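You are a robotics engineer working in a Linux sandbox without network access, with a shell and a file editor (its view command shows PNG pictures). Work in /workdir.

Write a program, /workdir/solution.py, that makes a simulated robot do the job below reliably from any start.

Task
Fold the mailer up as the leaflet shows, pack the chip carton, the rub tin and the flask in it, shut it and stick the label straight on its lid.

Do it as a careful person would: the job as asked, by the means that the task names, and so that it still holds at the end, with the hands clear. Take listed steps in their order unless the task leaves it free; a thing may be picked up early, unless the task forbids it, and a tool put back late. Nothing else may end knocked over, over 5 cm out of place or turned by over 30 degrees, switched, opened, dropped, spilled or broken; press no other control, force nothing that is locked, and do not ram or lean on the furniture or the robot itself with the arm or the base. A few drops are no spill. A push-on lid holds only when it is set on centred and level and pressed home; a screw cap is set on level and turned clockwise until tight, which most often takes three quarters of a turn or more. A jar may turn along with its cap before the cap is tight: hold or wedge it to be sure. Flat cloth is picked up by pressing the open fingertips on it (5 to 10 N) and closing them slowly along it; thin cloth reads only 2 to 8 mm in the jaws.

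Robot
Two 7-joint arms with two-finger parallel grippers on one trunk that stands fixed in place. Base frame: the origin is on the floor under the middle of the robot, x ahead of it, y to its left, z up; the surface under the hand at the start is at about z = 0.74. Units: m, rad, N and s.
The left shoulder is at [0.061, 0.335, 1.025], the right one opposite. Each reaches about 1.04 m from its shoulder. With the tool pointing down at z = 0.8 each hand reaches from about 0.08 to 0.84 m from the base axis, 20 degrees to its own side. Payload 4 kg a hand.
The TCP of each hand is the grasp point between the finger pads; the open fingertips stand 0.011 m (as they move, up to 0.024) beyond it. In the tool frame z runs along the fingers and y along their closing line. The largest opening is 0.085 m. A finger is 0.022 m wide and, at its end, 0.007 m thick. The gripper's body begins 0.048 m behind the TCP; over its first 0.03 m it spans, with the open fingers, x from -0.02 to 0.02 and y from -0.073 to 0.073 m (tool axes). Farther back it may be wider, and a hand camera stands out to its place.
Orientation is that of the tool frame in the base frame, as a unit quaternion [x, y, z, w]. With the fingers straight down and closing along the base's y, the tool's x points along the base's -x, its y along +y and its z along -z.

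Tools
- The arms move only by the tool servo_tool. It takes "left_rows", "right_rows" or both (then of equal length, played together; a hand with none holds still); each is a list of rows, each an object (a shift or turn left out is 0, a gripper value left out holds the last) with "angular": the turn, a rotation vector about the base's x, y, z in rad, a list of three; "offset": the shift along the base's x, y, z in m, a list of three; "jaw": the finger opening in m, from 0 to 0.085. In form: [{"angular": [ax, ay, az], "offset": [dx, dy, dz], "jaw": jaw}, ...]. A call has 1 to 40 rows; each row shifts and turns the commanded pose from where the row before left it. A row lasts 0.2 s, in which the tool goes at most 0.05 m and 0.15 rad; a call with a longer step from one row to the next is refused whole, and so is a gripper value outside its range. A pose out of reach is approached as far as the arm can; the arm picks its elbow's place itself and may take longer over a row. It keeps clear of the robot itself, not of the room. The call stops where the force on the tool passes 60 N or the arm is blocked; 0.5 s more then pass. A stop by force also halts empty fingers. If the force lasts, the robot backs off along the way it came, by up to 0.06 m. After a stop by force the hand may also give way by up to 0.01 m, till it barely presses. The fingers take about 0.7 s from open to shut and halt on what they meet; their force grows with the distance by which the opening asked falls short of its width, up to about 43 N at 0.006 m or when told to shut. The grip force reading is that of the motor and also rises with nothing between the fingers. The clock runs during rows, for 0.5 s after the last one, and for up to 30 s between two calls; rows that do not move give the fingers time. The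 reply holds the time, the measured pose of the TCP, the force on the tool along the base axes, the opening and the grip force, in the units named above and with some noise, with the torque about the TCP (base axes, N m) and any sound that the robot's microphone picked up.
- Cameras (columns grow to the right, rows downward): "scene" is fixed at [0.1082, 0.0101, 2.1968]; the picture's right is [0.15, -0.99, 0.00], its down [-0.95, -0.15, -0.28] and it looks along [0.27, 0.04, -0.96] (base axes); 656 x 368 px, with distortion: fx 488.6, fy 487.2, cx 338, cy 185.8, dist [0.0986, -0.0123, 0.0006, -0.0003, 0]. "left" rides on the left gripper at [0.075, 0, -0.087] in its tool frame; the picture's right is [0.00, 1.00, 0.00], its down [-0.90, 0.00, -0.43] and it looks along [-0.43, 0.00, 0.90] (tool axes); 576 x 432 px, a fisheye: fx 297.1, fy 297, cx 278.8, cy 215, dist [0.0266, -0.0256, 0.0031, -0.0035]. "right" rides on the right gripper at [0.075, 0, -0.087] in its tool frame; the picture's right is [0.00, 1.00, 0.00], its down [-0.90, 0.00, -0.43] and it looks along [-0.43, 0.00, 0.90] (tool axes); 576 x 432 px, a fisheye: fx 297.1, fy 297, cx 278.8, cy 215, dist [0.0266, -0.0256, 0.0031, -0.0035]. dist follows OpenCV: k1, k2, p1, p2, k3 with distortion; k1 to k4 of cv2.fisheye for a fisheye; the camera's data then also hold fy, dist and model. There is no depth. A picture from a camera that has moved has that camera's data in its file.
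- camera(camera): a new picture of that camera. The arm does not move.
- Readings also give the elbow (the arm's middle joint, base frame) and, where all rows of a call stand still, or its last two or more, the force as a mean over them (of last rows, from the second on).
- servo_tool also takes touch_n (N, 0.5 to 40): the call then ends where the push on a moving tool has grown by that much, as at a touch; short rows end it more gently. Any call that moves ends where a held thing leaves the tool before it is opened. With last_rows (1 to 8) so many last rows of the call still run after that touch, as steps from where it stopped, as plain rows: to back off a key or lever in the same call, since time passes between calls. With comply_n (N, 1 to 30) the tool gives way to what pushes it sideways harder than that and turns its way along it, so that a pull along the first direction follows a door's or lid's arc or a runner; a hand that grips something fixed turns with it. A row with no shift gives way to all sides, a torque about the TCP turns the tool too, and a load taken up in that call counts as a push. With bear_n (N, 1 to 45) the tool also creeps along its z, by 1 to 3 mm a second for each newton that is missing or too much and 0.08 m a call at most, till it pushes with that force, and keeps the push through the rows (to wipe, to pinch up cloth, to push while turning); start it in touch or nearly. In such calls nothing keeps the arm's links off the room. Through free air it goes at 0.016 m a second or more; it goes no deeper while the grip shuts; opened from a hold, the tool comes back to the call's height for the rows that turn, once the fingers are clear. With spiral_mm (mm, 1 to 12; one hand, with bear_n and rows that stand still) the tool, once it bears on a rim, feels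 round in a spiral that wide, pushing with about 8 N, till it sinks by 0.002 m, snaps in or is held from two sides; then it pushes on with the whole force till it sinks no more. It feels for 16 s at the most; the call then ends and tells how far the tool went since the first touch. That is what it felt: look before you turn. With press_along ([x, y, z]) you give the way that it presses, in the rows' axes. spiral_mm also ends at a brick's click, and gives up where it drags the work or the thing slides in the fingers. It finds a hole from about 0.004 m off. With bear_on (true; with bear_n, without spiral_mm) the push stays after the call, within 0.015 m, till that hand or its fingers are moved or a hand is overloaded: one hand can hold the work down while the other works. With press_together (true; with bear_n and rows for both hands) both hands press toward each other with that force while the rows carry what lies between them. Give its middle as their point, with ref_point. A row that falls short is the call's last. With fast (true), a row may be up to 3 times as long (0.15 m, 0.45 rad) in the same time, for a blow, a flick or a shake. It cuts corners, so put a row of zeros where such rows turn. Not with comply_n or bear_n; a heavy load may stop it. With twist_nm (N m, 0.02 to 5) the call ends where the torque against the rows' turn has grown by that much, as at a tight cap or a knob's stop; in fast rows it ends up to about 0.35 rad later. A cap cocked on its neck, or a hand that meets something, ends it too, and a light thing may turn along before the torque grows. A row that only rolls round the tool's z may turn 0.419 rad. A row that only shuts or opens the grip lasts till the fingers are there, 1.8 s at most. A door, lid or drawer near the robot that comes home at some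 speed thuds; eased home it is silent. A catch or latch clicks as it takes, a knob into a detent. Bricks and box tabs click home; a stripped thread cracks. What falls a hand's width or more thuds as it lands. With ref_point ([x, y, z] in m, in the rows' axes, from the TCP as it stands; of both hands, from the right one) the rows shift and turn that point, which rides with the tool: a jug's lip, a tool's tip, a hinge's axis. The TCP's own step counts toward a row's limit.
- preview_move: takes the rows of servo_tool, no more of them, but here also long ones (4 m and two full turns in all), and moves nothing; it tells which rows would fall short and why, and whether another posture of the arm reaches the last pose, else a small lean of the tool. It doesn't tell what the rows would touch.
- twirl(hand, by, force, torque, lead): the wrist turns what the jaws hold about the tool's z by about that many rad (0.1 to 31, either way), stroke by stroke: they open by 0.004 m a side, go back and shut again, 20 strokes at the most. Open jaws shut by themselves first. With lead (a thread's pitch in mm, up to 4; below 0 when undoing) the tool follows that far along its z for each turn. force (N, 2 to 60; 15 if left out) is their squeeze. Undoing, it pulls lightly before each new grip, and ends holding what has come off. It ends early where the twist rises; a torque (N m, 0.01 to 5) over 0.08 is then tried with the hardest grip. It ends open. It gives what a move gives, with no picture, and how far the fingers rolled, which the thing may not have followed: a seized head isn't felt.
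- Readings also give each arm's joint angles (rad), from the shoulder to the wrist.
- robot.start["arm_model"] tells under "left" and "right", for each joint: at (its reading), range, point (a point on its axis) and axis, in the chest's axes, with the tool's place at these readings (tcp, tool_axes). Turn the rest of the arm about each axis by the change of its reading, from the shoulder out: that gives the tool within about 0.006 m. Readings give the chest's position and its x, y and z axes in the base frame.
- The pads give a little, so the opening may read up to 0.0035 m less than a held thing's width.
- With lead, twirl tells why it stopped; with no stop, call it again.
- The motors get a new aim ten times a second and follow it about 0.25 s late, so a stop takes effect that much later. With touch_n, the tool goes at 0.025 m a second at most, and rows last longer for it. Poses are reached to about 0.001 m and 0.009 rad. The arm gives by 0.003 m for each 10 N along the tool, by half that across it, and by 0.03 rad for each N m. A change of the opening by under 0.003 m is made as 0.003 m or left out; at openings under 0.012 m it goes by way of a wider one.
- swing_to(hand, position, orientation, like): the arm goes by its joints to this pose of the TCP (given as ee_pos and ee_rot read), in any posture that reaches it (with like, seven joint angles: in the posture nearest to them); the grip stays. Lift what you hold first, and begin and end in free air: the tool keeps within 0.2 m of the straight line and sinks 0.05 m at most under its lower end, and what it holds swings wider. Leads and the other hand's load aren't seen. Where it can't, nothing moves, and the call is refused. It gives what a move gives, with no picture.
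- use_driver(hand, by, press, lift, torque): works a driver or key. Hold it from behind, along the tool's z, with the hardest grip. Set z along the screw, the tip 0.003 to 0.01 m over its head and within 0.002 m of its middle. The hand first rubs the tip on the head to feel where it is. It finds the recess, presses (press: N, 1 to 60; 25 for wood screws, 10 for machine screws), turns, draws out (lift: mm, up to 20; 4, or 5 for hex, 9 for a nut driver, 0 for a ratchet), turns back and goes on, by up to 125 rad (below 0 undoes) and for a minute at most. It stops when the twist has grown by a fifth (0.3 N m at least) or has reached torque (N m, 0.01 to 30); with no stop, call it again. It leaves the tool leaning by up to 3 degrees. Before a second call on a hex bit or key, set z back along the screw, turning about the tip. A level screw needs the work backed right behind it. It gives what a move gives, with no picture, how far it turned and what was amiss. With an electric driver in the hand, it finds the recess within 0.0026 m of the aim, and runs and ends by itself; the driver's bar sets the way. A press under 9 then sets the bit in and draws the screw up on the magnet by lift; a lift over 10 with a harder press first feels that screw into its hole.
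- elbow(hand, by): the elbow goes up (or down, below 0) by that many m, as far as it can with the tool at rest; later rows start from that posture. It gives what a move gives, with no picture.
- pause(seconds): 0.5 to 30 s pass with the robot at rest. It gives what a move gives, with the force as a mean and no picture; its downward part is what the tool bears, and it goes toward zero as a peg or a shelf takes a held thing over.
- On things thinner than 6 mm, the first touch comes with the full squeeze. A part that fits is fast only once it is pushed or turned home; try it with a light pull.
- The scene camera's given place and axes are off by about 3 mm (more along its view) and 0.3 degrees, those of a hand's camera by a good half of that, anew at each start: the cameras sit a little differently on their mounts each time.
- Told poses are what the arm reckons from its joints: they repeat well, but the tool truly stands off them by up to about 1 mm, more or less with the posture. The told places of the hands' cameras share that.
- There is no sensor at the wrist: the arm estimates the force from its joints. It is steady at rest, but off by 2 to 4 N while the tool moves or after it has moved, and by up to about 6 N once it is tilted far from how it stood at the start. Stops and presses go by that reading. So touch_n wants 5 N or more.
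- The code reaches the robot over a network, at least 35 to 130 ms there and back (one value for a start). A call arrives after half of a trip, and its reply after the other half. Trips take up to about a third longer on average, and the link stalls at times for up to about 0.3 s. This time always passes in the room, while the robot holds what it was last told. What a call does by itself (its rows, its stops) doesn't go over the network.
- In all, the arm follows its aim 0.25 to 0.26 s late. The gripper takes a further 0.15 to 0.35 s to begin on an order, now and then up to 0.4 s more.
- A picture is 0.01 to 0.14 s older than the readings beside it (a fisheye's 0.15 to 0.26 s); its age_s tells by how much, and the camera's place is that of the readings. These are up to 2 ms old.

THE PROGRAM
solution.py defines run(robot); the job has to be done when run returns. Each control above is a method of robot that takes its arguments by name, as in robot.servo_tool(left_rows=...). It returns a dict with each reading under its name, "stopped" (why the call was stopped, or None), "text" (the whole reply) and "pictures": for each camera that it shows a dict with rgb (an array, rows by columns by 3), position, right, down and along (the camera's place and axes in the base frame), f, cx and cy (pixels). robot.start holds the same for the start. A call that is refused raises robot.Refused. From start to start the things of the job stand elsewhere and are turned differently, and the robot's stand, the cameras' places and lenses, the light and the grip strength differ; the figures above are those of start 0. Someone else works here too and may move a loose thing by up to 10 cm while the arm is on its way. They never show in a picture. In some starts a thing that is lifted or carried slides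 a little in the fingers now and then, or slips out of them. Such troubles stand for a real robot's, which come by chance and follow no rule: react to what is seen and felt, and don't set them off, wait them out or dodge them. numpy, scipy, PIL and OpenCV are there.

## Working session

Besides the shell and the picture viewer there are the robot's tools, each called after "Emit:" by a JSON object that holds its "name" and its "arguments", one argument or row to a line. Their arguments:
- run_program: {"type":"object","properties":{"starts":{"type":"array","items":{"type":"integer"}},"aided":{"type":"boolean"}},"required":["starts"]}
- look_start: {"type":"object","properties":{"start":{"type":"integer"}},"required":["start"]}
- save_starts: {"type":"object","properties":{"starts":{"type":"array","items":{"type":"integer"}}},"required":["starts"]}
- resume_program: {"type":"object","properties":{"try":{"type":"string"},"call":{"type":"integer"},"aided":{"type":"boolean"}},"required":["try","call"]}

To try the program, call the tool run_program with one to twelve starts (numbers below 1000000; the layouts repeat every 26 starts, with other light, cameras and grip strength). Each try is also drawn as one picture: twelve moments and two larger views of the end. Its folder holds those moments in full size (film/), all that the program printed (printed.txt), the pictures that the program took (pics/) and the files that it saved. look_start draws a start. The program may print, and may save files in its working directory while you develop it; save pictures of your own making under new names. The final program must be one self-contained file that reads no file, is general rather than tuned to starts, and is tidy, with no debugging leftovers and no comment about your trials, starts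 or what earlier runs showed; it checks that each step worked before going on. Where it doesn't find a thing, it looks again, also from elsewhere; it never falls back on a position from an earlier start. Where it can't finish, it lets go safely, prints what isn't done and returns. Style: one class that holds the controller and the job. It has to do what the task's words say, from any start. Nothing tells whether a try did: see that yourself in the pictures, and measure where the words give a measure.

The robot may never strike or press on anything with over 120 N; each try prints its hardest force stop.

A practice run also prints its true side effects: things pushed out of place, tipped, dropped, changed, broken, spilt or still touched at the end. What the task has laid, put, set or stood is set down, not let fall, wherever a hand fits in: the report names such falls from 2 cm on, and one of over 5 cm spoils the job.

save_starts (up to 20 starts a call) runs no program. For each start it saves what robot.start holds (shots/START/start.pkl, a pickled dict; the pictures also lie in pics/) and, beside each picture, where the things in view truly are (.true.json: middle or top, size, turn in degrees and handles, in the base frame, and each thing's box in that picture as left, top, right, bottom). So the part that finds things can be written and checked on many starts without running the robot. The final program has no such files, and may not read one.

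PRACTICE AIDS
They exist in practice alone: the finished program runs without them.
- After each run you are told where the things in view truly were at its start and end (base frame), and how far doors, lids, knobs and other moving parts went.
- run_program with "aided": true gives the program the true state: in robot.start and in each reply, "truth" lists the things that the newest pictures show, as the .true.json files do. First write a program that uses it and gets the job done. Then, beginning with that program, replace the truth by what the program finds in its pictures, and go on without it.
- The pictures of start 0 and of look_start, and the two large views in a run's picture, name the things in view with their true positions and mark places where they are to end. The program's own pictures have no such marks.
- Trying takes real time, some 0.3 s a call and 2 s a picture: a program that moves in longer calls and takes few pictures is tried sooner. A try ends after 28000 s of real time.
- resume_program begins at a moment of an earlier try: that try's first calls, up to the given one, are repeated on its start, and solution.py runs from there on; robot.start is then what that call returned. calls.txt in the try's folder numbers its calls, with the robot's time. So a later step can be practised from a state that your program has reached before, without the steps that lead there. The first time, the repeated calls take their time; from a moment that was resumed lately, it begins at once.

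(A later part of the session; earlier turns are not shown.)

Emit:
{"name": "run_program", "arguments": {
  "starts": [650,651,652,653,654,655,656,657,658,659,672,673]
}}

```text
start 650: the program ran to its end; ended at 1115 s after 542 calls; force stops 0; side effects: none; picture: runs/088_start650/film.png
truly, at the start (base frame, m): mailer middle [0.407, 0.144, 0.741], turned -91.0 degrees; chip carton middle [0.7, 0.331, 0.748], turned 56.0 degrees; mailer inside top [0.411, 0.144, 0.743], turned -91.0 degrees; rub tin middle [0.433, 0.472, 0.748], turned -138.0 degrees; flask middle [0.625, 0.474, 0.748], turned 126.0 degrees; label middle [0.418, -0.3, 0.815], turned -84.0 degrees; mailer right outer wall middle [0.406, 0.01, 0.741], turned to -0.0 degrees (shut 90.0, open 0.0); mailer right wall top middle [0.406, -0.029, 0.741], turned to 0.0 degrees (shut 90.0, open 0.0); mailer right front ear middle [0.313, 0.024, 0.741], turned to -0.0 degrees (shut 90.0, open 0.0); mailer right inner wall middle [0.406, -0.067, 0.741], turned to 0.0 degrees (shut 90.0, open 0.0); mailer right back ear middle [0.5, 0.022, 0.741], turned to 0.0 degrees (shut 90.0, open 0.0); mailer front wall middle [0.313, 0.145, 0.741], turned to 0.0 degrees (shut 90.0, open 0.0); mailer back wall middle [0.502, 0.143, 0.741], turned to -0.0 degrees (shut 90.0, open 0.0); mailer right lid wing middle [0.594, 0.029, 0.741], turned to 0.0 degrees (shut 90.0, open 0.0); mailer lid middle [0.595, 0.143, 0.741], turned to -0.0 degrees (shut 90.0, open 0.0); mailer left front ear middle [0.315, 0.267, 0.741], turned to -0.0 degrees (shut 90.0, open 0.0)
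truly, at the end (base frame, m): label middle [0.534, 0.073, 0.812], turned -90.0 degrees; label feeder middle [0.453, -0.296, 0.777], turned -84.0 degrees; mailer right wall top middle [0.532, 0.004, 0.812], turned to 90.7 degrees (shut 90.0, open 0.0); mailer left wall top middle [0.536, 0.195, 0.812], turned to 91.5 degrees (shut 90.0, open 0.0); mailer right outer wall middle [0.532, 0.001, 0.777], turned to 89.6 degrees (shut 90.0, open 0.0); mailer left outer wall middle [0.536, 0.198, 0.777], turned to 89.6 degrees (shut 90.0, open 0.0); mailer right inner wall middle [0.532, 0.008, 0.777], turned to 88.7 degrees (shut 90.0, open 0.0); mailer right lid wing middle [0.534, 0.015, 0.784], turned to 95.1 degrees (shut 90.0, open 0.0); mailer left inner wall middle [0.536, 0.191, 0.777], turned to 87.9 degrees (shut 90.0, open 0.0); mailer left lid wing middle [0.537, 0.183, 0.784], turned to 97.2 degrees (shut 90.0, open 0.0); mailer lid middle [0.534, 0.1, 0.81], turned to 91.5 degrees (shut 90.0, open 0.0); mailer front wall middle [0.474, 0.101, 0.777], turned to 89.4 degrees (shut 90.0, open 0.0); mailer tuck flap middle [0.477, 0.101, 0.776], turned to 88.1 degrees (shut 90.0, open 0.0); mailer back wall middle [0.592, 0.098, 0.777], turned to 90.8 degrees (shut 90.0, open 0.0); leaflet middle [0.892, -0.039, 0.873], turned -84.0 degrees
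truly, parts that move: mailer right outer wall turns from 90 (shut) to 0 (open) degrees: -0 at the start, -1.5 to 90.4 on the way, 89.6 at the end; mailer right wall top turns from 90 (shut) to 0 (open) degrees: 0 at the start, -0.9 to 92.3 on the way, 90.7 at the end; mailer right front ear turns from 90 (shut) to 0 (open) degrees: -0 at the start, -65.8 to 156.1 on the way, 89.5 at the end; mailer right inner wall turns from 90 (shut) to 0 (open) degrees: 0 at the start, 0 to 137.6 on the way, 88.7 at the end; mailer right back ear turns from 90 (shut) to 0 (open) degrees: 0 at the start, -66.6 to 149.8 on the way, 89.5 at the end; mailer front wall turns from 90 (shut) to 0 (open) degrees: 0 at the start, 0 to 159 on the way, 89.4 at the end; mailer back wall turns from 90 (shut) to 0 (open) degrees: -0 at the start, -0 to 158.5 on the way, 90.8 at the end; mailer right lid wing turns from 90 (shut) to 0 (open) degrees: 0 at the start, 0 to 163.7 on the way, 95.1 at the end

start 651: the program ran to its end; ended at 1155 s after 543 calls; force stops 0; side effects: none; picture: runs/088_start651/film.png
truly, at the start (base frame, m): mailer middle [0.512, 0.053, 0.741], turned -96.0 degrees; chip carton middle [0.749, 0.39, 0.748], turned -63.0 degrees; mailer inside top [0.516, 0.053, 0.743], turned -96.0 degrees; rub tin middle [0.567, 0.402, 0.748], turned -135.0 degrees; flask middle [0.802, 0.208, 0.748], turned 166.0 degrees; label middle [0.659, -0.302, 0.815], turned -97.0 degrees; mailer right front ear middle [0.408, -0.058, 0.741], turned to -0.0 degrees (shut 90.0, open 0.0); mailer front wall middle [0.419, 0.063, 0.741], turned to 0.0 degrees (shut 90.0, open 0.0); mailer right outer wall middle [0.499, -0.08, 0.741], turned to -0.0 degrees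 (shut 90.0, open 0.0); mailer right wall top middle [0.495, -0.119, 0.741], turned to 0.0 degrees (shut 90.0, open 0.0); mailer left inner wall middle [0.533, 0.263, 0.741], turned to 0.0 degrees (shut 90.0, open 0.0); mailer left wall top middle [0.529, 0.225, 0.741], turned to 0.0 degrees (shut 90.0, open 0.0); mailer right inner wall middle [0.492, -0.157, 0.741], turned to 0.0 degrees (shut 90.0, open 0.0); mailer left front ear middle [0.432, 0.183, 0.741], turned to -0.0 degrees (shut 90.0, open 0.0); mailer left outer wall middle [0.525, 0.187, 0.741], turned to -0.0 degrees (shut 90.0, open 0.0); mailer right back ear middle [0.593, -0.077, 0.741], turned to 0.0 degrees (shut 90.0, open 0.0)
truly, at the end (base frame, m): label middle [0.533, 0.074, 0.812], turned -90.0 degrees; mailer right wall top middle [0.531, 0.004, 0.812], turned to 92.7 degrees (shut 90.0, open 0.0); mailer left wall top middle [0.531, 0.194, 0.812], turned to 90.7 degrees (shut 90.0, open 0.0); mailer right outer wall middle [0.531, 0.001, 0.777], turned to 89.6 degrees (shut 90.0, open 0.0); mailer left outer wall middle [0.531, 0.198, 0.777], turned to 89.6 degrees (shut 90.0, open 0.0); mailer right inner wall middle [0.531, 0.008, 0.777], turned to 86.7 degrees (shut 90.0, open 0.0); mailer left inner wall middle [0.531, 0.19, 0.777], turned to 88.7 degrees (shut 90.0, open 0.0); mailer right lid wing middle [0.533, 0.015, 0.784], turned to 95.6 degrees (shut 90.0, open 0.0); mailer left lid wing middle [0.532, 0.183, 0.784], turned to 95.8 degrees (shut 90.0, open 0.0); label feeder middle [0.694, -0.307, 0.777], turned -97.0 degrees; mailer lid middle [0.532, 0.099, 0.81], turned to 91.5 degrees (shut 90.0, open 0.0); mailer front wall middle [0.472, 0.099, 0.777], turned to 89.4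 degrees (shut 90.0, open 0.0); mailer tuck flap middle [0.475, 0.099, 0.776], turned to 88.1 degrees (shut 90.0, open 0.0); mailer back wall middle [0.59, 0.099, 0.777], turned to 90.8 degrees (shut 90.0, open 0.0)
truly, parts that move: mailer right front ear turns from 90 (shut) to 0 (open) degrees: -0 at the start, -64.7 to 152.5 on the way, 89.5 at the end; mailer front wall turns from 90 (shut) to 0 (open) degrees: 0 at the start, -1.1 to 159.5 on the way, 89.4 at the end; mailer right outer wall turns from 90 (shut) to 0 (open) degrees: -0 at the start, -1.7 to 90.3 on the way, 89.6 at the end; mailer right wall top turns from 90 (shut) to 0 (open) degrees: 0 at the start, -0.9 to 99.6 on the way, 92.7 at the end; mailer left inner wall turns from 90 (shut) to 0 (open) degrees: 0 at the start, 0 to 131.4 on the way, 88.7 at the end; mailer left wall top turns from 90 (shut) to 0 (open) degrees: 0 at the start, -0.7 to 93.1 on the way, 90.7 at the end; mailer right inner wall turns from 90 (shut) to 0 (open) degrees: 0 at the start, 0 to 111 on the way, 86.7 at the end; mailer left front ear turns from 90 (shut) to 0 (open) degrees: -0 at the start, -64.7 to 155 on the way, 89.5 at the end

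start 652: the program ran to its end; ended at 1283 s after 589 calls; force stops 0; side effects: none; picture: runs/088_start652/film.png
truly, at the start (base frame, m): mailer middle [0.511, -0.009, 0.741], turned -83.0 degrees; chip carton middle [0.718, 0.249, 0.748], turned -122.0 degrees; mailer inside top [0.515, -0.009, 0.743], turned -83.0 degrees; rub tin middle [0.476, 0.434, 0.748], turned -77.0 degrees; flask middle [0.698, 0.363, 0.748], turned 19.0 degrees; label middle [0.493, -0.425, 0.815], turned -92.0 degrees; mailer right outer wall middle [0.528, -0.142, 0.741], turned to -0.0 degrees (shut 90.0, open 0.0); mailer right wall top middle [0.533, -0.18, 0.741], turned to 0.0 degrees (shut 90.0, open 0.0); mailer right inner wall middle [0.538, -0.218, 0.741], turned to 0.0 degrees (shut 90.0, open 0.0); mailer right front ear middle [0.434, -0.141, 0.741], turned to -0.0 degrees (shut 90.0, open 0.0); mailer left inner wall middle [0.485, 0.2, 0.741], turned to 0.0 degrees (shut 90.0, open 0.0); mailer right back ear middle [0.619, -0.118, 0.741], turned to 0.0 degrees (shut 90.0, open 0.0); mailer left wall top middle [0.489, 0.162, 0.741], turned to 0.0 degrees (shut 90.0, open 0.0); mailer left outer wall middle [0.494, 0.124, 0.741], turned to -0.0 degrees (shut 90.0, open 0.0); mailer front wall middle [0.418, -0.021, 0.741], turned to 0.0 degrees (shut 90.0, open 0.0); mailer back wall middle [0.605, 0.003, 0.741], turned to -0.0 degrees (shut 90.0, open 0.0)
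truly, at the end (base frame, m): mailer middle [0.529, 0.101, 0.741], turned -91.0 degrees; label middle [0.529, 0.075, 0.812], turned -90.0 degrees; mailer right wall top middle [0.528, 0.006, 0.812], turned to 92.0 degrees (shut 90.0, open 0.0); mailer left wall top middle [0.53, 0.196, 0.812], turned to 92.3 degrees (shut 90.0, open 0.0); mailer right outer wall middle [0.528, 0.002, 0.777], turned to 89.6 degrees (shut 90.0, open 0.0); mailer left outer wall middle [0.53, 0.199, 0.777], turned to 89.6 degrees (shut 90.0, open 0.0); mailer right inner wall middle [0.528, 0.009, 0.777], turned to 87.4 degrees (shut 90.0, open 0.0); mailer left inner wall middle [0.53, 0.192, 0.777], turned to 87.1 degrees (shut 90.0, open 0.0); mailer right lid wing middle [0.53, 0.017, 0.784], turned to 96.3 degrees (shut 90.0, open 0.0); mailer left lid wing middle [0.532, 0.185, 0.784], turned to 96.3 degrees (shut 90.0, open 0.0); label feeder middle [0.528, -0.426, 0.777], turned -92.0 degrees; mailer lid middle [0.53, 0.101, 0.81], turned to 91.5 degrees (shut 90.0, open 0.0); mailer front wall middle [0.47, 0.102, 0.777], turned to 89.4 degrees (shut 90.0, open 0.0); mailer back wall middle [0.588, 0.1, 0.777], turned to 90.8 degrees (shut 90.0, open 0.0)
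truly, parts that move: mailer right outer wall turns from 90 (shut) to 0 (open) degrees: -0 at the start, -1.1 to 90.4 on the way, 89.6 at the end; mailer right wall top turns from 90 (shut) to 0 (open) degrees: 0 at the start, -0.9 to 98.4 on the way, 92 at the end; mailer right inner wall turns from 90 (shut) to 0 (open) degrees: 0 at the start, -0.2 to 110.9 on the way, 87.4 at the end; mailer right front ear turns from 90 (shut) to 0 (open) degrees: -0 at the start, -68.3 to 154.3 on the way, 89.5 at the end; mailer left inner wall turns from 90 (shut) to 0 (open) degrees: 0 at the start, 0 to 109.4 on the way, 87.1 at the end; mailer right back ear turns from 90 (shut) to 0 (open) degrees: 0 at the start, -65.4 to 150.1 on the way, 89.5 at the end; mailer left wall top turns from 90 (shut) to 0 (open) degrees: 0 at the start, 0 to 94 on the way, 92.3 at the end; mailer left outer wall turns from 90 (shut) to 0 (open) degrees: -0 at the start, -0 to 90.4 on the way, 89.6 at the end
Trying to pack the flask: stopped in row 14 (left hand): the held thing left the tool; the commanded pose is now the measured one

start 653: the program ran to its end; ended at 1328 s after 624 calls; force stops 0; side effects: none; picture: runs/088_start653/film.png
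truly, at the start (base frame, m): mailer middle [0.424, -0.049, 0.741], turned -80.0 degrees; chip carton middle [0.421, 0.34, 0.748], turned 123.0 degrees; mailer inside top [0.428, -0.048, 0.743], turned -80.0 degrees; rub tin middle [0.753, 0.342, 0.748], turned -72.0 degrees; flask middle [0.732, 0.155, 0.748], turned 161.0 degrees; label middle [0.606, -0.38, 0.815], turned -88.0 degrees; mailer left back ear middle [0.496, 0.087, 0.741], turned to 0.0 degrees (shut 90.0, open 0.0); mailer left inner wall middle [0.389, 0.16, 0.741], turned to 0.0 degrees (shut 90.0, open 0.0); mailer left wall top middle [0.395, 0.122, 0.741], turned to 0.0 degrees (shut 90.0, open 0.0); mailer left lid wing middle [0.59, 0.095, 0.741], turned to 0.0 degrees (shut 90.0, open 0.0); mailer left outer wall middle [0.402, 0.083, 0.741], turned to -0.0 degrees (shut 90.0, open 0.0); mailer right outer wall middle [0.447, -0.181, 0.741], turned to -0.0 degrees (shut 90.0, open 0.0); mailer right wall top middle [0.453, -0.219, 0.741], turned to 0.0 degrees (shut 90.0, open 0.0); mailer back wall middle [0.517, -0.033, 0.741], turned to -0.0 degrees (shut 90.0, open 0.0); mailer right front ear middle [0.353, -0.184, 0.741], turned to -0.0 degrees (shut 90.0, open 0.0); mailer right back ear middle [0.536, -0.153, 0.741], turned to 0.0 degrees (shut 90.0, open 0.0)
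truly, at the end (base frame, m): mailer middle [0.532, 0.101, 0.741], turned -90.0 degrees; label middle [0.533, 0.074, 0.812], turned -90.0 degrees; mailer right wall top middle [0.532, 0.005, 0.812], turned to 92.6 degrees (shut 90.0, open 0.0); mailer left wall top middle [0.533, 0.196, 0.813], turned to 89.7 degrees (shut 90.0, open 0.0); mailer right outer wall middle [0.532, 0.002, 0.777], turned to 89.6 degrees (shut 90.0, open 0.0); mailer left outer wall middle [0.533, 0.199, 0.777], turned to 89.6 degrees (shut 90.0, open 0.0); mailer right inner wall middle [0.532, 0.009, 0.777], turned to 86.9 degrees (shut 90.0, open 0.0); mailer right lid wing middle [0.534, 0.016, 0.784], turned to 94.9 degrees (shut 90.0, open 0.0); mailer left inner wall middle [0.533, 0.192, 0.778], turned to 89.8 degrees (shut 90.0, open 0.0); mailer left lid wing middle [0.534, 0.185, 0.784], turned to 95.8 degrees (shut 90.0, open 0.0); label feeder middle [0.641, -0.379, 0.777], turned -88.0 degrees; mailer lid middle [0.533, 0.101, 0.81], turned to 91.5 degrees (shut 90.0, open 0.0); mailer front wall middle [0.473, 0.101, 0.777], turned to 89.4 degrees (shut 90.0, open 0.0); mailer tuck flap middle [0.476, 0.101, 0.776], turned to 88.1 degrees (shut 90.0, open 0.0); mailer back wall middle [0.591, 0.1, 0.777], turned to 90.8 degrees (shut 90.0, open 0.0)
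truly, parts that move: mailer left back ear turns from 90 (shut) to 0 (open) degrees: 0 at the start, -67.2 to 150.9 on the way, 89.5 at the end; mailer left inner wall turns from 90 (shut) to 0 (open) degrees: 0 at the start, 0 to 123.1 on the way, 89.8 at the end; mailer left wall top turns from 90 (shut) to 0 (open) degrees: 0 at the start, 0 to 91.9 on the way, 89.7 at the end; mailer left lid wing turns from 90 (shut) to 0 (open) degrees: 0 at the start, 0 to 164.8 on the way, 95.8 at the end; mailer left outer wall turns from 90 (shut) to 0 (open) degrees: -0 at the start, -0 to 90.4 on the way, 89.6 at the end; mailer right outer wall turns from 90 (shut) to 0 (open) degrees: -0 at the start, -0.7 to 90.4 on the way, 89.6 at the end; mailer right wall top turns from 90 (shut) to 0 (open) degrees: 0 at the start, -0.8 to 99.7 on the way, 92.6 at the end; mailer back wall turns from 90 (shut) to 0 (open) degrees: -0 at the start, -0 to 159.8 on the way, 90.8 at the end
Trying to pack the rub tin: stopped in row 4 (left hand): the held thing left the tool; the commanded pose is now the measured one
Trying to pack the rub tin: stopped in row 28 (left hand): the held thing left the tool; the commanded pose is now the measured one

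start 654: the program ran to its end; ended at 1165 s after 544 calls; force stops 0; side effects: none; picture: runs/088_start654/film.png
truly, at the start (base frame, m): mailer middle [0.528, -0.062, 0.741], turned -130.0 degrees; chip carton middle [0.697, 0.254, 0.748], turned -51.0 degrees; mailer inside top [0.531, -0.065, 0.743], turned -130.0 degrees; rub tin middle [0.398, 0.31, 0.748], turned 2.0 degrees; flask middle [0.585, 0.297, 0.748], turned -66.0 degrees; label middle [0.405, -0.372, 0.815], turned -86.0 degrees; mailer right back ear middle [0.52, -0.215, 0.741], turned to 0.0 degrees (shut 90.0, open 0.0); label feeder middle [0.439, -0.369, 0.777], turned -86.0 degrees; mailer right outer wall middle [0.441, -0.164, 0.741], turned to -0.0 degrees (shut 90.0, open 0.0); mailer right wall top middle [0.416, -0.194, 0.741], turned to 0.0 degrees (shut 90.0, open 0.0); mailer right inner wall middle [0.391, -0.223, 0.741], turned to 0.0 degrees (shut 90.0, open 0.0); mailer right lid wing middle [0.597, -0.27, 0.741], turned to 0.0 degrees (shut 90.0, open 0.0); mailer back wall middle [0.6, -0.123, 0.741], turned to -0.0 degrees (shut 90.0, open 0.0); mailer right front ear middle [0.378, -0.095, 0.741], turned to -0.0 degrees (shut 90.0, open 0.0); mailer lid middle [0.671, -0.183, 0.741], turned to -0.0 degrees (shut 90.0, open 0.0); mailer left front ear middle [0.535, 0.091, 0.741], turned to -0.0 degrees (shut 90.0, open 0.0)
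truly, at the end (base frame, m): mailer middle [0.532, 0.099, 0.741], turned -91.0 degrees; label middle [0.533, 0.073, 0.812], turned -91.0 degrees; mailer right wall top middle [0.531, 0.004, 0.813], turned to 89.9 degrees (shut 90.0, open 0.0); mailer left wall top middle [0.533, 0.194, 0.812], turned to 91.9 degrees (shut 90.0, open 0.0); label feeder middle [0.439, -0.369, 0.777], turned -86.0 degrees; mailer right outer wall middle [0.531, 0.0, 0.777], turned to 89.6 degrees (shut 90.0, open 0.0); mailer left outer wall middle [0.533, 0.197, 0.777], turned to 89.6 degrees (shut 90.0, open 0.0); mailer right inner wall middle [0.531, 0.007, 0.778], turned to 89.5 degrees (shut 90.0, open 0.0); mailer right lid wing middle [0.533, 0.014, 0.784], turned to 96.0 degrees (shut 90.0, open 0.0); mailer left inner wall middle [0.533, 0.19, 0.777], turned to 87.5 degrees (shut 90.0, open 0.0); mailer left lid wing middle [0.534, 0.183, 0.784], turned to 95.8 degrees (shut 90.0, open 0.0); mailer lid middle [0.532, 0.099, 0.81], turned to 91.5 degrees (shut 90.0, open 0.0); mailer front wall middle [0.473, 0.099, 0.777], turned to 89.4 degrees (shut 90.0, open 0.0); mailer tuck flap middle [0.476, 0.099, 0.776], turned to 88.1 degrees (shut 90.0, open 0.0); mailer back wall middle [0.59, 0.098, 0.777], turned to 90.8 degrees (shut 90.0, open 0.0); leaflet middle [0.934, -0.175, 0.873], turned -88.0 degrees
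truly, parts that move: mailer right back ear turns from 90 (shut) to 0 (open) degrees: 0 at the start, -66.7 to 150.1 on the way, 89.5 at the end; mailer right outer wall turns from 90 (shut) to 0 (open) degrees: -0 at the start, -1 to 90.5 on the way, 89.6 at the end; mailer right wall top turns from 90 (shut) to 0 (open) degrees: 0 at the start, -0.9 to 92.1 on the way, 89.9 at the end; mailer right inner wall turns from 90 (shut) to 0 (open) degrees: 0 at the start, 0 to 137.5 on the way, 89.5 at the end; mailer right lid wing turns from 90 (shut) to 0 (open) degrees: 0 at the start, 0 to 165.4 on the way, 96 at the end; mailer back wall turns from 90 (shut) to 0 (open) degrees: -0 at the start, -0 to 159.3 on the way, 90.8 at the end; mailer right front ear turns from 90 (shut) to 0 (open) degrees: -0 at the start, -70 to 154.4 on the way, 89.5 at the end; mailer lid turns from 90 (shut) to 0 (open) degrees: -0 at the start, -1 to 91.5 on the way, 91.5 at the end

start 655: the program ran to its end; ended at 1342 s after 632 calls; force stops 0; side effects: none; picture: runs/088_start655/film.png
truly, at the start (base frame, m): mailer middle [0.513, -0.047, 0.741], turned 46.0 degrees; chip carton middle [0.777, 0.161, 0.748], turned -125.0 degrees; mailer inside top [0.51, -0.044, 0.743], turned 46.0 degrees; rub tin middle [0.468, 0.283, 0.748], turned -110.0 degrees; flask middle [0.592, 0.238, 0.748], turned 76.0 degrees; label middle [0.424, -0.419, 0.815], turned -98.0 degrees; mailer left front ear middle [0.495, -0.199, 0.741], turned to -0.0 degrees (shut 90.0, open 0.0); mailer right lid wing middle [0.457, 0.165, 0.741], turned to 0.0 degrees (shut 90.0, open 0.0); mailer left outer wall middle [0.419, -0.143, 0.741], turned to -0.0 degrees (shut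 90.0, open 0.0); mailer left wall top middle [0.392, -0.171, 0.741], turned to -0.0 degrees (shut 90.0, open 0.0); mailer front wall middle [0.58, -0.112, 0.741], turned to 0.0 degrees (shut 90.0, open 0.0); mailer right back ear middle [0.53, 0.105, 0.741], turned to 0.0 degrees (shut 90.0, open 0.0); mailer left inner wall middle [0.366, -0.198, 0.741], turned to 0.0 degrees (shut 90.0, open 0.0); label feeder middle [0.459, -0.423, 0.777], turned -98.0 degrees; mailer lid middle [0.378, 0.084, 0.741], turned to -0.0 degrees (shut 90.0, open 0.0); mailer left back ear middle [0.361, -0.069, 0.741], turned to 0.0 degrees (shut 90.0, open 0.0)
truly, at the end (base frame, m): mailer middle [0.534, 0.101, 0.741], turned -91.0 degrees; label middle [0.534, 0.077, 0.812], turned -90.0 degrees; mailer right wall top middle [0.532, 0.006, 0.812], turned to 92.5 degrees (shut 90.0, open 0.0); mailer left wall top middle [0.536, 0.196, 0.813], turned to 89.7 degrees (shut 90.0, open 0.0); mailer right outer wall middle [0.532, 0.002, 0.777], turned to 89.6 degrees (shut 90.0, open 0.0); mailer left outer wall middle [0.536, 0.199, 0.777], turned to 89.6 degrees (shut 90.0, open 0.0); mailer right inner wall middle [0.532, 0.01, 0.777], turned to 86.9 degrees (shut 90.0, open 0.0); mailer right lid wing middle [0.534, 0.016, 0.784], turned to 95.3 degrees (shut 90.0, open 0.0); mailer left inner wall middle [0.536, 0.192, 0.778], turned to 89.7 degrees (shut 90.0, open 0.0); mailer left lid wing middle [0.537, 0.185, 0.784], turned to 97.0 degrees (shut 90.0, open 0.0); label feeder middle [0.459, -0.423, 0.777], turned -98.0 degrees; mailer lid middle [0.535, 0.101, 0.81], turned to 91.5 degrees (shut 90.0, open 0.0); mailer front wall middle [0.475, 0.102, 0.777], turned to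 89.4 degrees (shut 90.0, open 0.0); mailer tuck flap middle [0.478, 0.102, 0.776], turned to 88.1 degrees (shut 90.0, open 0.0); mailer back wall middle [0.593, 0.1, 0.777], turned to 90.8 degrees (shut 90.0, open 0.0); leaflet middle [0.929, -0.138, 0.873], turned -94.0 degrees
truly, parts that move: mailer left front ear turns from 90 (shut) to 0 (open) degrees: -0 at the start, -71.7 to 150.8 on the way, 89.5 at the end; mailer right lid wing turns from 90 (shut) to 0 (open) degrees: 0 at the start, 0 to 164.1 on the way, 95.3 at the end; mailer left outer wall turns from 90 (shut) to 0 (open) degrees: -0 at the start, -0 to 90.4 on the way, 89.6 at the end; mailer left wall top turns from 90 (shut) to 0 (open) degrees: -0 at the start, -0.3 to 92.5 on the way, 89.7 at the end; mailer front wall turns from 90 (shut) to 0 (open) degrees: 0 at the start, -0.1 to 161.4 on the way, 89.4 at the end; mailer right back ear turns from 90 (shut) to 0 (open) degrees: 0 at the start, -66.1 to 151 on the way, 89.5 at the end; mailer left inner wall turns from 90 (shut) to 0 (open) degrees: 0 at the start, 0 to 124.3 on the way, 89.7 at the end; mailer lid turns from 90 (shut) to 0 (open) degrees: -0 at the start, -1.2 to 91.5 on the way, 91.5 at the end
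Trying to pack the flask: stopped in row 16 (left hand): the held thing left the tool; the commanded pose is now the measured one

start 656: the program ran to its end; ended at 1262 s after 574 calls; force stops 0; side effects: none; picture: runs/088_start656/film.png
truly, at the start (base frame, m): mailer middle [0.455, 0.067, 0.741], turned -79.0 degrees; chip carton middle [0.503, 0.451, 0.748], turned 164.0 degrees; mailer inside top [0.459, 0.068, 0.743], turned -79.0 degrees; rub tin middle [0.376, 0.438, 0.748], turned 38.0 degrees; flask middle [0.566, 0.343, 0.748], turned -32.0 degrees; label middle [0.492, -0.365, 0.815], turned -103.0 degrees; mailer right front ear middle [0.387, -0.071, 0.741], turned to -0.0 degrees (shut 90.0, open 0.0); mailer front wall middle [0.362, 0.048, 0.741], turned to 0.0 degrees (shut 90.0, open 0.0); mailer right outer wall middle [0.481, -0.065, 0.741], turned to -0.0 degrees (shut 90.0, open 0.0); mailer right wall top middle [0.489, -0.103, 0.741], turned to 0.0 degrees (shut 90.0, open 0.0); mailer right inner wall middle [0.496, -0.14, 0.741], turned to 0.0 degrees (shut 90.0, open 0.0); mailer right back ear middle [0.57, -0.034, 0.741], turned to 0.0 degrees (shut 90.0, open 0.0); mailer left front ear middle [0.34, 0.167, 0.741], turned to -0.0 degrees (shut 90.0, open 0.0); mailer back wall middle [0.548, 0.085, 0.741], turned to -0.0 degrees (shut 90.0, open 0.0); mailer left outer wall middle [0.428, 0.198, 0.741], turned to -0.0 degrees (shut 90.0, open 0.0); mailer left wall top middle [0.421, 0.236, 0.741], turned to 0.0 degrees (shut 90.0, open 0.0)
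truly, at the end (base frame, m): label middle [0.538, 0.073, 0.812], turned -90.0 degrees; mailer right wall top middle [0.537, 0.004, 0.812], turned to 92.1 degrees (shut 90.0, open 0.0); mailer left wall top middle [0.536, 0.195, 0.812], turned to 92.1 degrees (shut 90.0, open 0.0); label feeder middle [0.526, -0.373, 0.777], turned -103.0 degrees; mailer right outer wall middle [0.537, 0.001, 0.777], turned to 89.6 degrees (shut 90.0, open 0.0); mailer left outer wall middle [0.535, 0.198, 0.777], turned to 89.6 degrees (shut 90.0, open 0.0); mailer right inner wall middle [0.537, 0.008, 0.777], turned to 87.3 degrees (shut 90.0, open 0.0); mailer right lid wing middle [0.539, 0.015, 0.784], turned to 94.6 degrees (shut 90.0, open 0.0); mailer left inner wall middle [0.536, 0.191, 0.777], turned to 87.3 degrees (shut 90.0, open 0.0); mailer left lid wing middle [0.537, 0.184, 0.784], turned to 96.3 degrees (shut 90.0, open 0.0); mailer lid middle [0.537, 0.1, 0.81], turned to 91.5 degrees (shut 90.0, open 0.0); mailer front wall middle [0.477, 0.099, 0.777], turned to 89.4 degrees (shut 90.0, open 0.0); mailer tuck flap middle [0.48, 0.099, 0.776], turned to 88.1 degrees (shut 90.0, open 0.0); mailer back wall middle [0.595, 0.1, 0.777], turned to 90.8 degrees (shut 90.0, open 0.0)
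truly, parts that move: mailer right front ear turns from 90 (shut) to 0 (open) degrees: -0 at the start, -65.2 to 153.8 on the way, 89.5 at the end; mailer front wall turns from 90 (shut) to 0 (open) degrees: 0 at the start, 0 to 159.3 on the way, 89.4 at the end; mailer right outer wall turns from 90 (shut) to 0 (open) degrees: -0 at the start, -0 to 90.3 on the way, 89.6 at the end; mailer right wall top turns from 90 (shut) to 0 (open) degrees: 0 at the start, -0.9 to 99.5 on the way, 92.1 at the end; mailer right inner wall turns from 90 (shut) to 0 (open) degrees: 0 at the start, 0 to 107.5 on the way, 87.3 at the end; mailer right back ear turns from 90 (shut) to 0 (open) degrees: 0 at the start, -69.9 to 150.1 on the way, 89.5 at the end; mailer left front ear turns from 90 (shut) to 0 (open) degrees: -0 at the start, -65.2 to 152.9 on the way, 89.5 at the end; mailer back wall turns from 90 (shut) to 0 (open) degrees: -0 at the start, -0.1 to 160.3 on the way, 90.8 at the end

start 657: the program ran to its end; ended at 1238 s after 595 calls; force stops 0; side effects: none; picture: runs/088_start657/film.png
truly, at the start (base frame, m): mailer middle [0.442, -0.174, 0.741], turned -111.0 degrees; chip carton middle [0.55, 0.31, 0.748], turned 117.0 degrees; mailer inside top [0.446, -0.175, 0.743], turned -111.0 degrees; rub tin middle [0.454, 0.132, 0.748], turned 119.0 degrees; flask middle [0.616, 0.154, 0.748], turned -140.0 degrees; label middle [0.663, -0.434, 0.815], turned -125.0 degrees; mailer back wall middle [0.53, -0.209, 0.741], turned to -0.0 degrees (shut 90.0, open 0.0); mailer left inner wall middle [0.519, 0.022, 0.741], turned to 0.0 degrees (shut 90.0, open 0.0); mailer right back ear middle [0.485, -0.321, 0.741], turned to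 0.0 degrees (shut 90.0, open 0.0); mailer right outer wall middle [0.393, -0.299, 0.741], turned to -0.0 degrees (shut 90.0, open 0.0); mailer left wall top middle [0.505, -0.013, 0.741], turned to 0.0 degrees (shut 90.0, open 0.0); mailer lid middle [0.617, -0.243, 0.741], turned to -0.0 degrees (shut 90.0, open 0.0); mailer right lid wing middle [0.575, -0.348, 0.741], turned to 0.0 degrees (shut 90.0, open 0.0); mailer right wall top middle [0.379, -0.335, 0.741], turned to 0.0 degrees (shut 90.0, open 0.0); mailer left back ear middle [0.573, -0.095, 0.741], turned to 0.0 degrees (shut 90.0, open 0.0); mailer front wall middle [0.355, -0.14, 0.741], turned to 0.0 degrees (shut 90.0, open 0.0)
truly, at the end (base frame, m): mailer middle [0.533, 0.099, 0.741], turned -89.0 degrees; label middle [0.534, 0.073, 0.812], turned -90.0 degrees; mailer right wall top middle [0.535, 0.004, 0.812], turned to 92.0 degrees (shut 90.0, open 0.0); mailer left wall top middle [0.531, 0.194, 0.812], turned to 92.4 degrees (shut 90.0, open 0.0); mailer right outer wall middle [0.536, 0.001, 0.777], turned to 89.6 degrees (shut 90.0, open 0.0); mailer left outer wall middle [0.531, 0.198, 0.777], turned to 89.6 degrees (shut 90.0, open 0.0); mailer right inner wall middle [0.535, 0.008, 0.777], turned to 87.4 degrees (shut 90.0, open 0.0); mailer right lid wing middle [0.537, 0.015, 0.784], turned to 96.8 degrees (shut 90.0, open 0.0); mailer left inner wall middle [0.531, 0.191, 0.777], turned to 87.0 degrees (shut 90.0, open 0.0); mailer lid middle [0.534, 0.099, 0.81], turned to 91.5 degrees (shut 90.0, open 0.0); mailer front wall middle [0.474, 0.098, 0.777], turned to 89.4 degrees (shut 90.0, open 0.0); mailer tuck flap middle [0.477, 0.098, 0.776], turned to 88.1 degrees (shut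 90.0, open 0.0); mailer back wall middle [0.592, 0.101, 0.777], turned to 90.8 degrees (shut 90.0, open 0.0); label feeder middle [0.691, -0.454, 0.777], turned -125.0 degrees
truly, parts that move: mailer back wall turns from 90 (shut) to 0 (open) degrees: -0 at the start, -0 to 160.4 on the way, 90.8 at the end; mailer left inner wall turns from 90 (shut) to 0 (open) degrees: 0 at the start, 0 to 102.9 on the way, 87 at the end; mailer right back ear turns from 90 (shut) to 0 (open) degrees: 0 at the start, -70.4 to 151.4 on the way, 89.5 at the end; mailer right outer wall turns from 90 (shut) to 0 (open) degrees: -0 at the start, -0.4 to 90.4 on the way, 89.6 at the end; mailer left wall top turns from 90 (shut) to 0 (open) degrees: 0 at the start, 0 to 94 on the way, 92.4 at the end; mailer lid turns from 90 (shut) to 0 (open) degrees: -0 at the start, -1 to 91.5 on the way, 91.5 at the end; mailer right lid wing turns from 90 (shut) to 0 (open) degrees: 0 at the start, 0 to 165.9 on the way, 96.8 at the end; mailer right wall top turns from 90 (shut) to 0 (open) degrees: 0 at the start, -0.9 to 99.4 on the way, 92 at the end

start 658: the program ran to its end; ended at 1176 s after 585 calls; force stops 0; side effects: none; picture: runs/088_start658/film.png
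truly, at the start (base frame, m): mailer middle [0.512, 0.032, 0.741], turned -93.0 degrees; chip carton middle [0.442, 0.451, 0.748], turned -140.0 degrees; mailer inside top [0.516, 0.032, 0.743], turned -93.0 degrees; rub tin middle [0.571, 0.509, 0.748], turned 16.0 degrees; flask middle [0.676, 0.237, 0.748], turned 16.0 degrees; label middle [0.459, -0.294, 0.815], turned -82.0 degrees; mailer right front ear middle [0.413, -0.085, 0.741], turned to -0.0 degrees (shut 90.0, open 0.0); mailer front wall middle [0.418, 0.037, 0.741], turned to 0.0 degrees (shut 90.0, open 0.0); mailer left inner wall middle [0.523, 0.243, 0.741], turned to 0.0 degrees (shut 90.0, open 0.0); mailer right outer wall middle [0.505, -0.102, 0.741], turned to -0.0 degrees (shut 90.0, open 0.0); mailer right wall top middle [0.503, -0.141, 0.741], turned to 0.0 degrees (shut 90.0, open 0.0); mailer left wall top middle [0.521, 0.204, 0.741], turned to 0.0 degrees (shut 90.0, open 0.0); mailer left front ear middle [0.425, 0.158, 0.741], turned to -0.0 degrees (shut 90.0, open 0.0); mailer right inner wall middle [0.501, -0.179, 0.741], turned to 0.0 degrees (shut 90.0, open 0.0); mailer left outer wall middle [0.519, 0.166, 0.741], turned to -0.0 degrees (shut 90.0, open 0.0); mailer right back ear middle [0.599, -0.094, 0.741], turned to 0.0 degrees (shut 90.0, open 0.0)
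truly, at the end (base frame, m): label middle [0.53, 0.075, 0.812], turned -90.0 degrees; label feeder middle [0.494, -0.289, 0.777], turned -82.0 degrees; mailer left wall top middle [0.53, 0.195, 0.813], turned to 89.8 degrees (shut 90.0, open 0.0); mailer right wall top middle [0.527, 0.005, 0.812], turned to 92.2 degrees (shut 90.0, open 0.0); mailer left outer wall middle [0.53, 0.199, 0.777], turned to 89.6 degrees (shut 90.0, open 0.0); mailer right outer wall middle [0.527, 0.002, 0.777], turned to 89.6 degrees (shut 90.0, open 0.0); mailer left inner wall middle [0.53, 0.192, 0.778], turned to 89.6 degrees (shut 90.0, open 0.0); mailer right inner wall middle [0.527, 0.009, 0.777], turned to 87.2 degrees (shut 90.0, open 0.0); mailer left lid wing middle [0.531, 0.184, 0.784], turned to 97.4 degrees (shut 90.0, open 0.0); mailer right lid wing middle [0.529, 0.016, 0.784], turned to 96.0 degrees (shut 90.0, open 0.0); mailer lid middle [0.529, 0.1, 0.81], turned to 91.5 degrees (shut 90.0, open 0.0); mailer front wall middle [0.469, 0.101, 0.777], turned to 89.4 degrees (shut 90.0, open 0.0); mailer tuck flap middle [0.472, 0.101, 0.776], turned to 88.1 degrees (shut 90.0, open 0.0); mailer back wall middle [0.587, 0.099, 0.777], turned to 90.8 degrees (shut 90.0, open 0.0)
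truly, parts that move: mailer right front ear turns from 90 (shut) to 0 (open) degrees: -0 at the start, -63.5 to 154.9 on the way, 89.5 at the end; mailer front wall turns from 90 (shut) to 0 (open) degrees: 0 at the start, 0 to 158.7 on the way, 89.4 at the end; mailer left inner wall turns from 90 (shut) to 0 (open) degrees: 0 at the start, 0 to 134.1 on the way, 89.6 at the end; mailer right outer wall turns from 90 (shut) to 0 (open) degrees: -0 at the start, -0.5 to 90.4 on the way, 89.6 at the end; mailer right wall top turns from 90 (shut) to 0 (open) degrees: 0 at the start, -0.9 to 99.5 on the way, 92.2 at the end; mailer left wall top turns from 90 (shut) to 0 (open) degrees: 0 at the start, -0.7 to 92 on the way, 89.8 at the end; mailer left front ear turns from 90 (shut) to 0 (open) degrees: -0 at the start, -63.5 to 154.8 on the way, 89.5 at the end; mailer right inner wall turns from 90 (shut) to 0 (open) degrees: 0 at the start, 0 to 110.4 on the way, 87.2 at the end
Trying to pack the chip carton: stopped in row 6 (left hand): the held thing left the tool; the commanded pose is now the measured one

start 659: the program ran to its end; ended at 1223 s after 569 calls; force stops 0; side effects: none; picture: runs/088_start659/film.png
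truly, at the start (base frame, m): mailer middle [0.371, 0.014, 0.741], turned -92.0 degrees; chip carton middle [0.377, 0.425, 0.748], turned -9.0 degrees; mailer inside top [0.375, 0.014, 0.743], turned -92.0 degrees; rub tin middle [0.531, 0.402, 0.748], turned 166.0 degrees; flask middle [0.634, 0.226, 0.748], turned -114.0 degrees; label middle [0.373, -0.331, 0.815], turned -89.0 degrees; mailer right back ear middle [0.461, -0.11, 0.741], turned to 0.0 degrees (shut 90.0, open 0.0); mailer right outer wall middle [0.367, -0.12, 0.741], turned to -0.0 degrees (shut 90.0, open 0.0); mailer back wall middle [0.466, 0.011, 0.741], turned to -0.0 degrees (shut 90.0, open 0.0); mailer right lid wing middle [0.555, -0.105, 0.741], turned to 0.0 degrees (shut 90.0, open 0.0); mailer right wall top middle [0.366, -0.159, 0.741], turned to 0.0 degrees (shut 90.0, open 0.0); mailer lid middle [0.558, 0.008, 0.741], turned to -0.0 degrees (shut 90.0, open 0.0); mailer right inner wall middle [0.365, -0.197, 0.741], turned to 0.0 degrees (shut 90.0, open 0.0); mailer left inner wall middle [0.377, 0.225, 0.741], turned to 0.0 degrees (shut 90.0, open 0.0); mailer right front ear middle [0.274, -0.105, 0.741], turned to -0.0 degrees (shut 90.0, open 0.0); label feeder middle [0.408, -0.33, 0.777], turned -89.0 degrees
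truly, at the end (base frame, m): label middle [0.534, 0.073, 0.812], turned -91.0 degrees; label feeder middle [0.408, -0.33, 0.777], turned -89.0 degrees; mailer right wall top middle [0.533, 0.003, 0.813], turned to 90.3 degrees (shut 90.0, open 0.0); mailer left wall top middle [0.533, 0.194, 0.812], turned to 91.9 degrees (shut 90.0, open 0.0); mailer right outer wall middle [0.533, 0.0, 0.777], turned to 89.6 degrees (shut 90.0, open 0.0); mailer left outer wall middle [0.533, 0.197, 0.777], turned to 89.6 degrees (shut 90.0, open 0.0); mailer right inner wall middle [0.533, 0.007, 0.778], turned to 89.1 degrees (shut 90.0, open 0.0); mailer right lid wing middle [0.534, 0.015, 0.784], turned to 97.0 degrees (shut 90.0, open 0.0); mailer left inner wall middle [0.533, 0.19, 0.777], turned to 87.6 degrees (shut 90.0, open 0.0); mailer left lid wing middle [0.535, 0.184, 0.784], turned to 94.4 degrees (shut 90.0, open 0.0); mailer lid middle [0.534, 0.099, 0.81], turned to 91.5 degrees (shut 90.0, open 0.0); mailer front wall middle [0.474, 0.099, 0.777], turned to 89.4 degrees (shut 90.0, open 0.0); mailer tuck flap middle [0.477, 0.099, 0.776], turned to 88.1 degrees (shut 90.0, open 0.0); mailer back wall middle [0.592, 0.099, 0.777], turned to 90.8 degrees (shut 90.0, open 0.0)
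truly, parts that move: mailer right back ear turns from 90 (shut) to 0 (open) degrees: 0 at the start, -65.9 to 151.2 on the way, 89.5 at the end; mailer right outer wall turns from 90 (shut) to 0 (open) degrees: -0 at the start, -0.1 to 90.4 on the way, 89.6 at the end; mailer back wall turns from 90 (shut) to 0 (open) degrees: -0 at the start, -0 to 159.3 on the way, 90.8 at the end; mailer right lid wing turns from 90 (shut) to 0 (open) degrees: 0 at the start, 0 to 167.2 on the way, 97 at the end; mailer right wall top turns from 90 (shut) to 0 (open) degrees: 0 at the start, -0.9 to 92 on the way, 90.3 at the end; mailer lid turns from 90 (shut) to 0 (open) degrees: -0 at the start, -0.7 to 91.5 on the way, 91.5 at the end; mailer right inner wall turns from 90 (shut) to 0 (open) degrees: 0 at the start, 0 to 135.8 on the way, 89.1 at the end; mailer left inner wall turns from 90 (shut) to 0 (open) degrees: 0 at the start, 0 to 112 on the way, 87.6 at the end

start 672: the program ran to its end; ended at 1167 s after 558 calls; force stops 0; side effects: none; picture: runs/088_start672/film.png
truly, at the start (base frame, m): mailer middle [0.435, 0.08, 0.741], turned -69.0 degrees; chip carton middle [0.465, 0.398, 0.748], turned -160.0 degrees; mailer inside top [0.439, 0.081, 0.743], turned -69.0 degrees; rub tin middle [0.362, 0.528, 0.748], turned -98.0 degrees; flask middle [0.65, 0.38, 0.748], turned -18.0 degrees; label middle [0.619, -0.288, 0.815], turned -129.0 degrees; mailer left inner wall middle [0.361, 0.277, 0.741], turned to 0.0 degrees (shut 90.0, open 0.0); mailer left back ear middle [0.479, 0.226, 0.741], turned to 0.0 degrees (shut 90.0, open 0.0); mailer left lid wing middle [0.571, 0.252, 0.741], turned to 0.0 degrees (shut 90.0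, open 0.0); mailer right front ear middle [0.391, -0.067, 0.741], turned to -0.0 degrees (shut 90.0, open 0.0); mailer left wall top middle [0.374, 0.242, 0.741], turned to 0.0 degrees (shut 90.0, open 0.0); mailer front wall middle [0.347, 0.047, 0.741], turned to 0.0 degrees (shut 90.0, open 0.0); mailer right outer wall middle [0.482, -0.045, 0.741], turned to -0.0 degrees (shut 90.0, open 0.0); mailer left outer wall middle [0.388, 0.205, 0.741], turned to -0.0 degrees (shut 90.0, open 0.0); mailer right wall top middle [0.496, -0.082, 0.741], turned to 0.0 degrees (shut 90.0, open 0.0); mailer right inner wall middle [0.51, -0.118, 0.741], turned to 0.0 degrees (shut 90.0, open 0.0)
truly, at the end (base frame, m): mailer middle [0.53, 0.1, 0.741], turned -91.0 degrees; label middle [0.532, 0.073, 0.812], turned -90.0 degrees; mailer right wall top middle [0.528, 0.005, 0.812], turned to 91.0 degrees (shut 90.0, open 0.0); mailer left wall top middle [0.532, 0.195, 0.812], turned to 90.9 degrees (shut 90.0, open 0.0); label feeder middle [0.647, -0.31, 0.777], turned -129.0 degrees; mailer right outer wall middle [0.528, 0.001, 0.777], turned to 89.6 degrees (shut 90.0, open 0.0); mailer left outer wall middle [0.532, 0.199, 0.777], turned to 89.6 degrees (shut 90.0, open 0.0); mailer left inner wall middle [0.532, 0.191, 0.777], turned to 88.5 degrees (shut 90.0, open 0.0); mailer right inner wall middle [0.529, 0.009, 0.777], turned to 88.5 degrees (shut 90.0, open 0.0); mailer left lid wing middle [0.533, 0.185, 0.784], turned to 95.0 degrees (shut 90.0, open 0.0); mailer right lid wing middle [0.53, 0.016, 0.784], turned to 97.3 degrees (shut 90.0, open 0.0); mailer lid middle [0.531, 0.1, 0.81], turned to 91.5 degrees (shut 90.0, open 0.0); mailer front wall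 middle [0.471, 0.101, 0.777], turned to 89.4 degrees (shut 90.0, open 0.0); mailer back wall middle [0.589, 0.099, 0.777], turned to 90.8 degrees (shut 90.0, open 0.0)
truly, parts that move: mailer left inner wall turns from 90 (shut) to 0 (open) degrees: 0 at the start, 0 to 132.6 on the way, 88.5 at the end; mailer left back ear turns from 90 (shut) to 0 (open) degrees: 0 at the start, -70 to 149.3 on the way, 89.5 at the end; mailer left lid wing turns from 90 (shut) to 0 (open) degrees: 0 at the start, 0 to 165.1 on the way, 95 at the end; mailer right front ear turns from 90 (shut) to 0 (open) degrees: -0 at the start, -67.3 to 153.7 on the way, 89.5 at the end; mailer left wall top turns from 90 (shut) to 0 (open) degrees: 0 at the start, -0.8 to 93.3 on the way, 90.9 at the end; mailer front wall turns from 90 (shut) to 0 (open) degrees: 0 at the start, 0 to 160.1 on the way, 89.4 at the end; mailer right outer wall turns from 90 (shut) to 0 (open) degrees: -0 at the start, -0.5 to 90.4 on the way, 89.6 at the end; mailer left outer wall turns from 90 (shut) to 0 (open) degrees: -0 at the start, -0.2 to 90.4 on the way, 89.6 at the end

start 673: the program ran to its end; ended at 1306 s after 601 calls; force stops 0; side effects: none; picture: runs/088_start673/film.png
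truly, at the start (base frame, m): mailer middle [0.699, 0.047, 0.741], turned 93.0 degrees; chip carton middle [0.468, 0.3, 0.748], turned -174.0 degrees; mailer inside top [0.695, 0.046, 0.743], turned 93.0 degrees; rub tin middle [0.418, 0.184, 0.748], turned -128.0 degrees; flask middle [0.609, 0.376, 0.748], turned 97.0 degrees; label middle [0.572, -0.368, 0.815], turned -78.0 degrees; mailer left lid wing middle [0.518, -0.077, 0.741], turned to 0.0 degrees (shut 90.0, open 0.0); mailer tuck flap middle [0.423, 0.031, 0.741], turned to -0.0 degrees (shut 90.0, open 0.0); mailer lid middle [0.512, 0.036, 0.741], turned to -0.0 degrees (shut 90.0, open 0.0); mailer left back ear middle [0.613, -0.08, 0.741], turned to 0.0 degrees (shut 90.0, open 0.0); mailer right lid wing middle [0.505, 0.149, 0.741], turned to 0.0 degrees (shut 90.0, open 0.0); mailer back wall middle [0.604, 0.041, 0.741], turned to -0.0 degrees (shut 90.0, open 0.0); mailer right back ear middle [0.599, 0.163, 0.741], turned to 0.0 degrees (shut 90.0, open 0.0); mailer right inner wall middle [0.687, 0.257, 0.741], turned to 0.0 degrees (shut 90.0, open 0.0); mailer left outer wall middle [0.706, -0.087, 0.741], turned to -0.0 degrees (shut 90.0, open 0.0); mailer left wall top middle [0.708, -0.126, 0.741], turned to 0.0 degrees (shut 90.0, open 0.0)
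truly, at the end (base frame, m): mailer middle [0.533, 0.1, 0.741], turned -89.0 degrees; label middle [0.532, 0.076, 0.812], turned -90.0 degrees; mailer right wall top middle [0.534, 0.005, 0.812], turned to 90.5 degrees (shut 90.0, open 0.0); mailer left wall top middle [0.531, 0.195, 0.812], turned to 90.7 degrees (shut 90.0, open 0.0); label feeder middle [0.606, -0.361, 0.777], turned -78.0 degrees; mailer right outer wall middle [0.534, 0.001, 0.777], turned to 89.6 degrees (shut 90.0, open 0.0); mailer left outer wall middle [0.531, 0.199, 0.777], turned to 89.6 degrees (shut 90.0, open 0.0); mailer right inner wall middle [0.534, 0.009, 0.777], turned to 88.9 degrees (shut 90.0, open 0.0); mailer right lid wing middle [0.535, 0.015, 0.784], turned to 94.0 degrees (shut 90.0, open 0.0); mailer left inner wall middle [0.532, 0.191, 0.777], turned to 88.7 degrees (shut 90.0, open 0.0); mailer lid middle [0.533, 0.1, 0.81], turned to 91.5 degrees (shut 90.0, open 0.0); mailer front wall middle [0.473, 0.099, 0.777], turned to 89.4 degrees (shut 90.0, open 0.0); mailer tuck flap middle [0.476, 0.099, 0.776], turned to 88.1 degrees (shut 90.0, open 0.0); mailer back wall middle [0.591, 0.101, 0.777], turned to 90.8 degrees (shut 90.0, open 0.0)
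truly, parts that move: mailer left lid wing turns from 90 (shut) to 0 (open) degrees: 0 at the start, 0 to 168.1 on the way, 97.5 at the end; mailer tuck flap turns from 90 (shut) to 0 (open) degrees: -0 at the start, -0 to 114.6 on the way, 88.1 at the end; mailer lid turns from 90 (shut) to 0 (open) degrees: -0 at the start, -2.2 to 91.5 on the way, 91.5 at the end; mailer left back ear turns from 90 (shut) to 0 (open) degrees: 0 at the start, -69.4 to 146 on the way, 89.5 at the end; mailer right lid wing turns from 90 (shut) to 0 (open) degrees: 0 at the start, 0 to 161.7 on the way, 94 at the end; mailer back wall turns from 90 (shut) to 0 (open) degrees: -0 at the start, -0 to 160.4 on the way, 90.8 at the end; mailer right back ear turns from 90 (shut) to 0 (open) degrees: 0 at the start, -69.4 to 150.6 on the way, 89.5 at the end; mailer right inner wall turns from 90 (shut) to 0 (open) degrees: 0 at the start, 0 to 132.9 on the way, 88.9 at the end
```

```bash
cd /workdir && cmp solution.py dev/final_v4.py && echo same && wc -l solution.py && ls runs | tail -15 && grep -n "open(\|imwrite\|\.save(\|truth\|pickle" solution.py
```

```text
same
1903 solution.py
086_start623
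086_start634
087_start620
088_start650
088_start651
088_start652
088_start653
088_start654
088_start655
088_start656
088_start657
088_start658
088_start659
088_start672
088_start673
```

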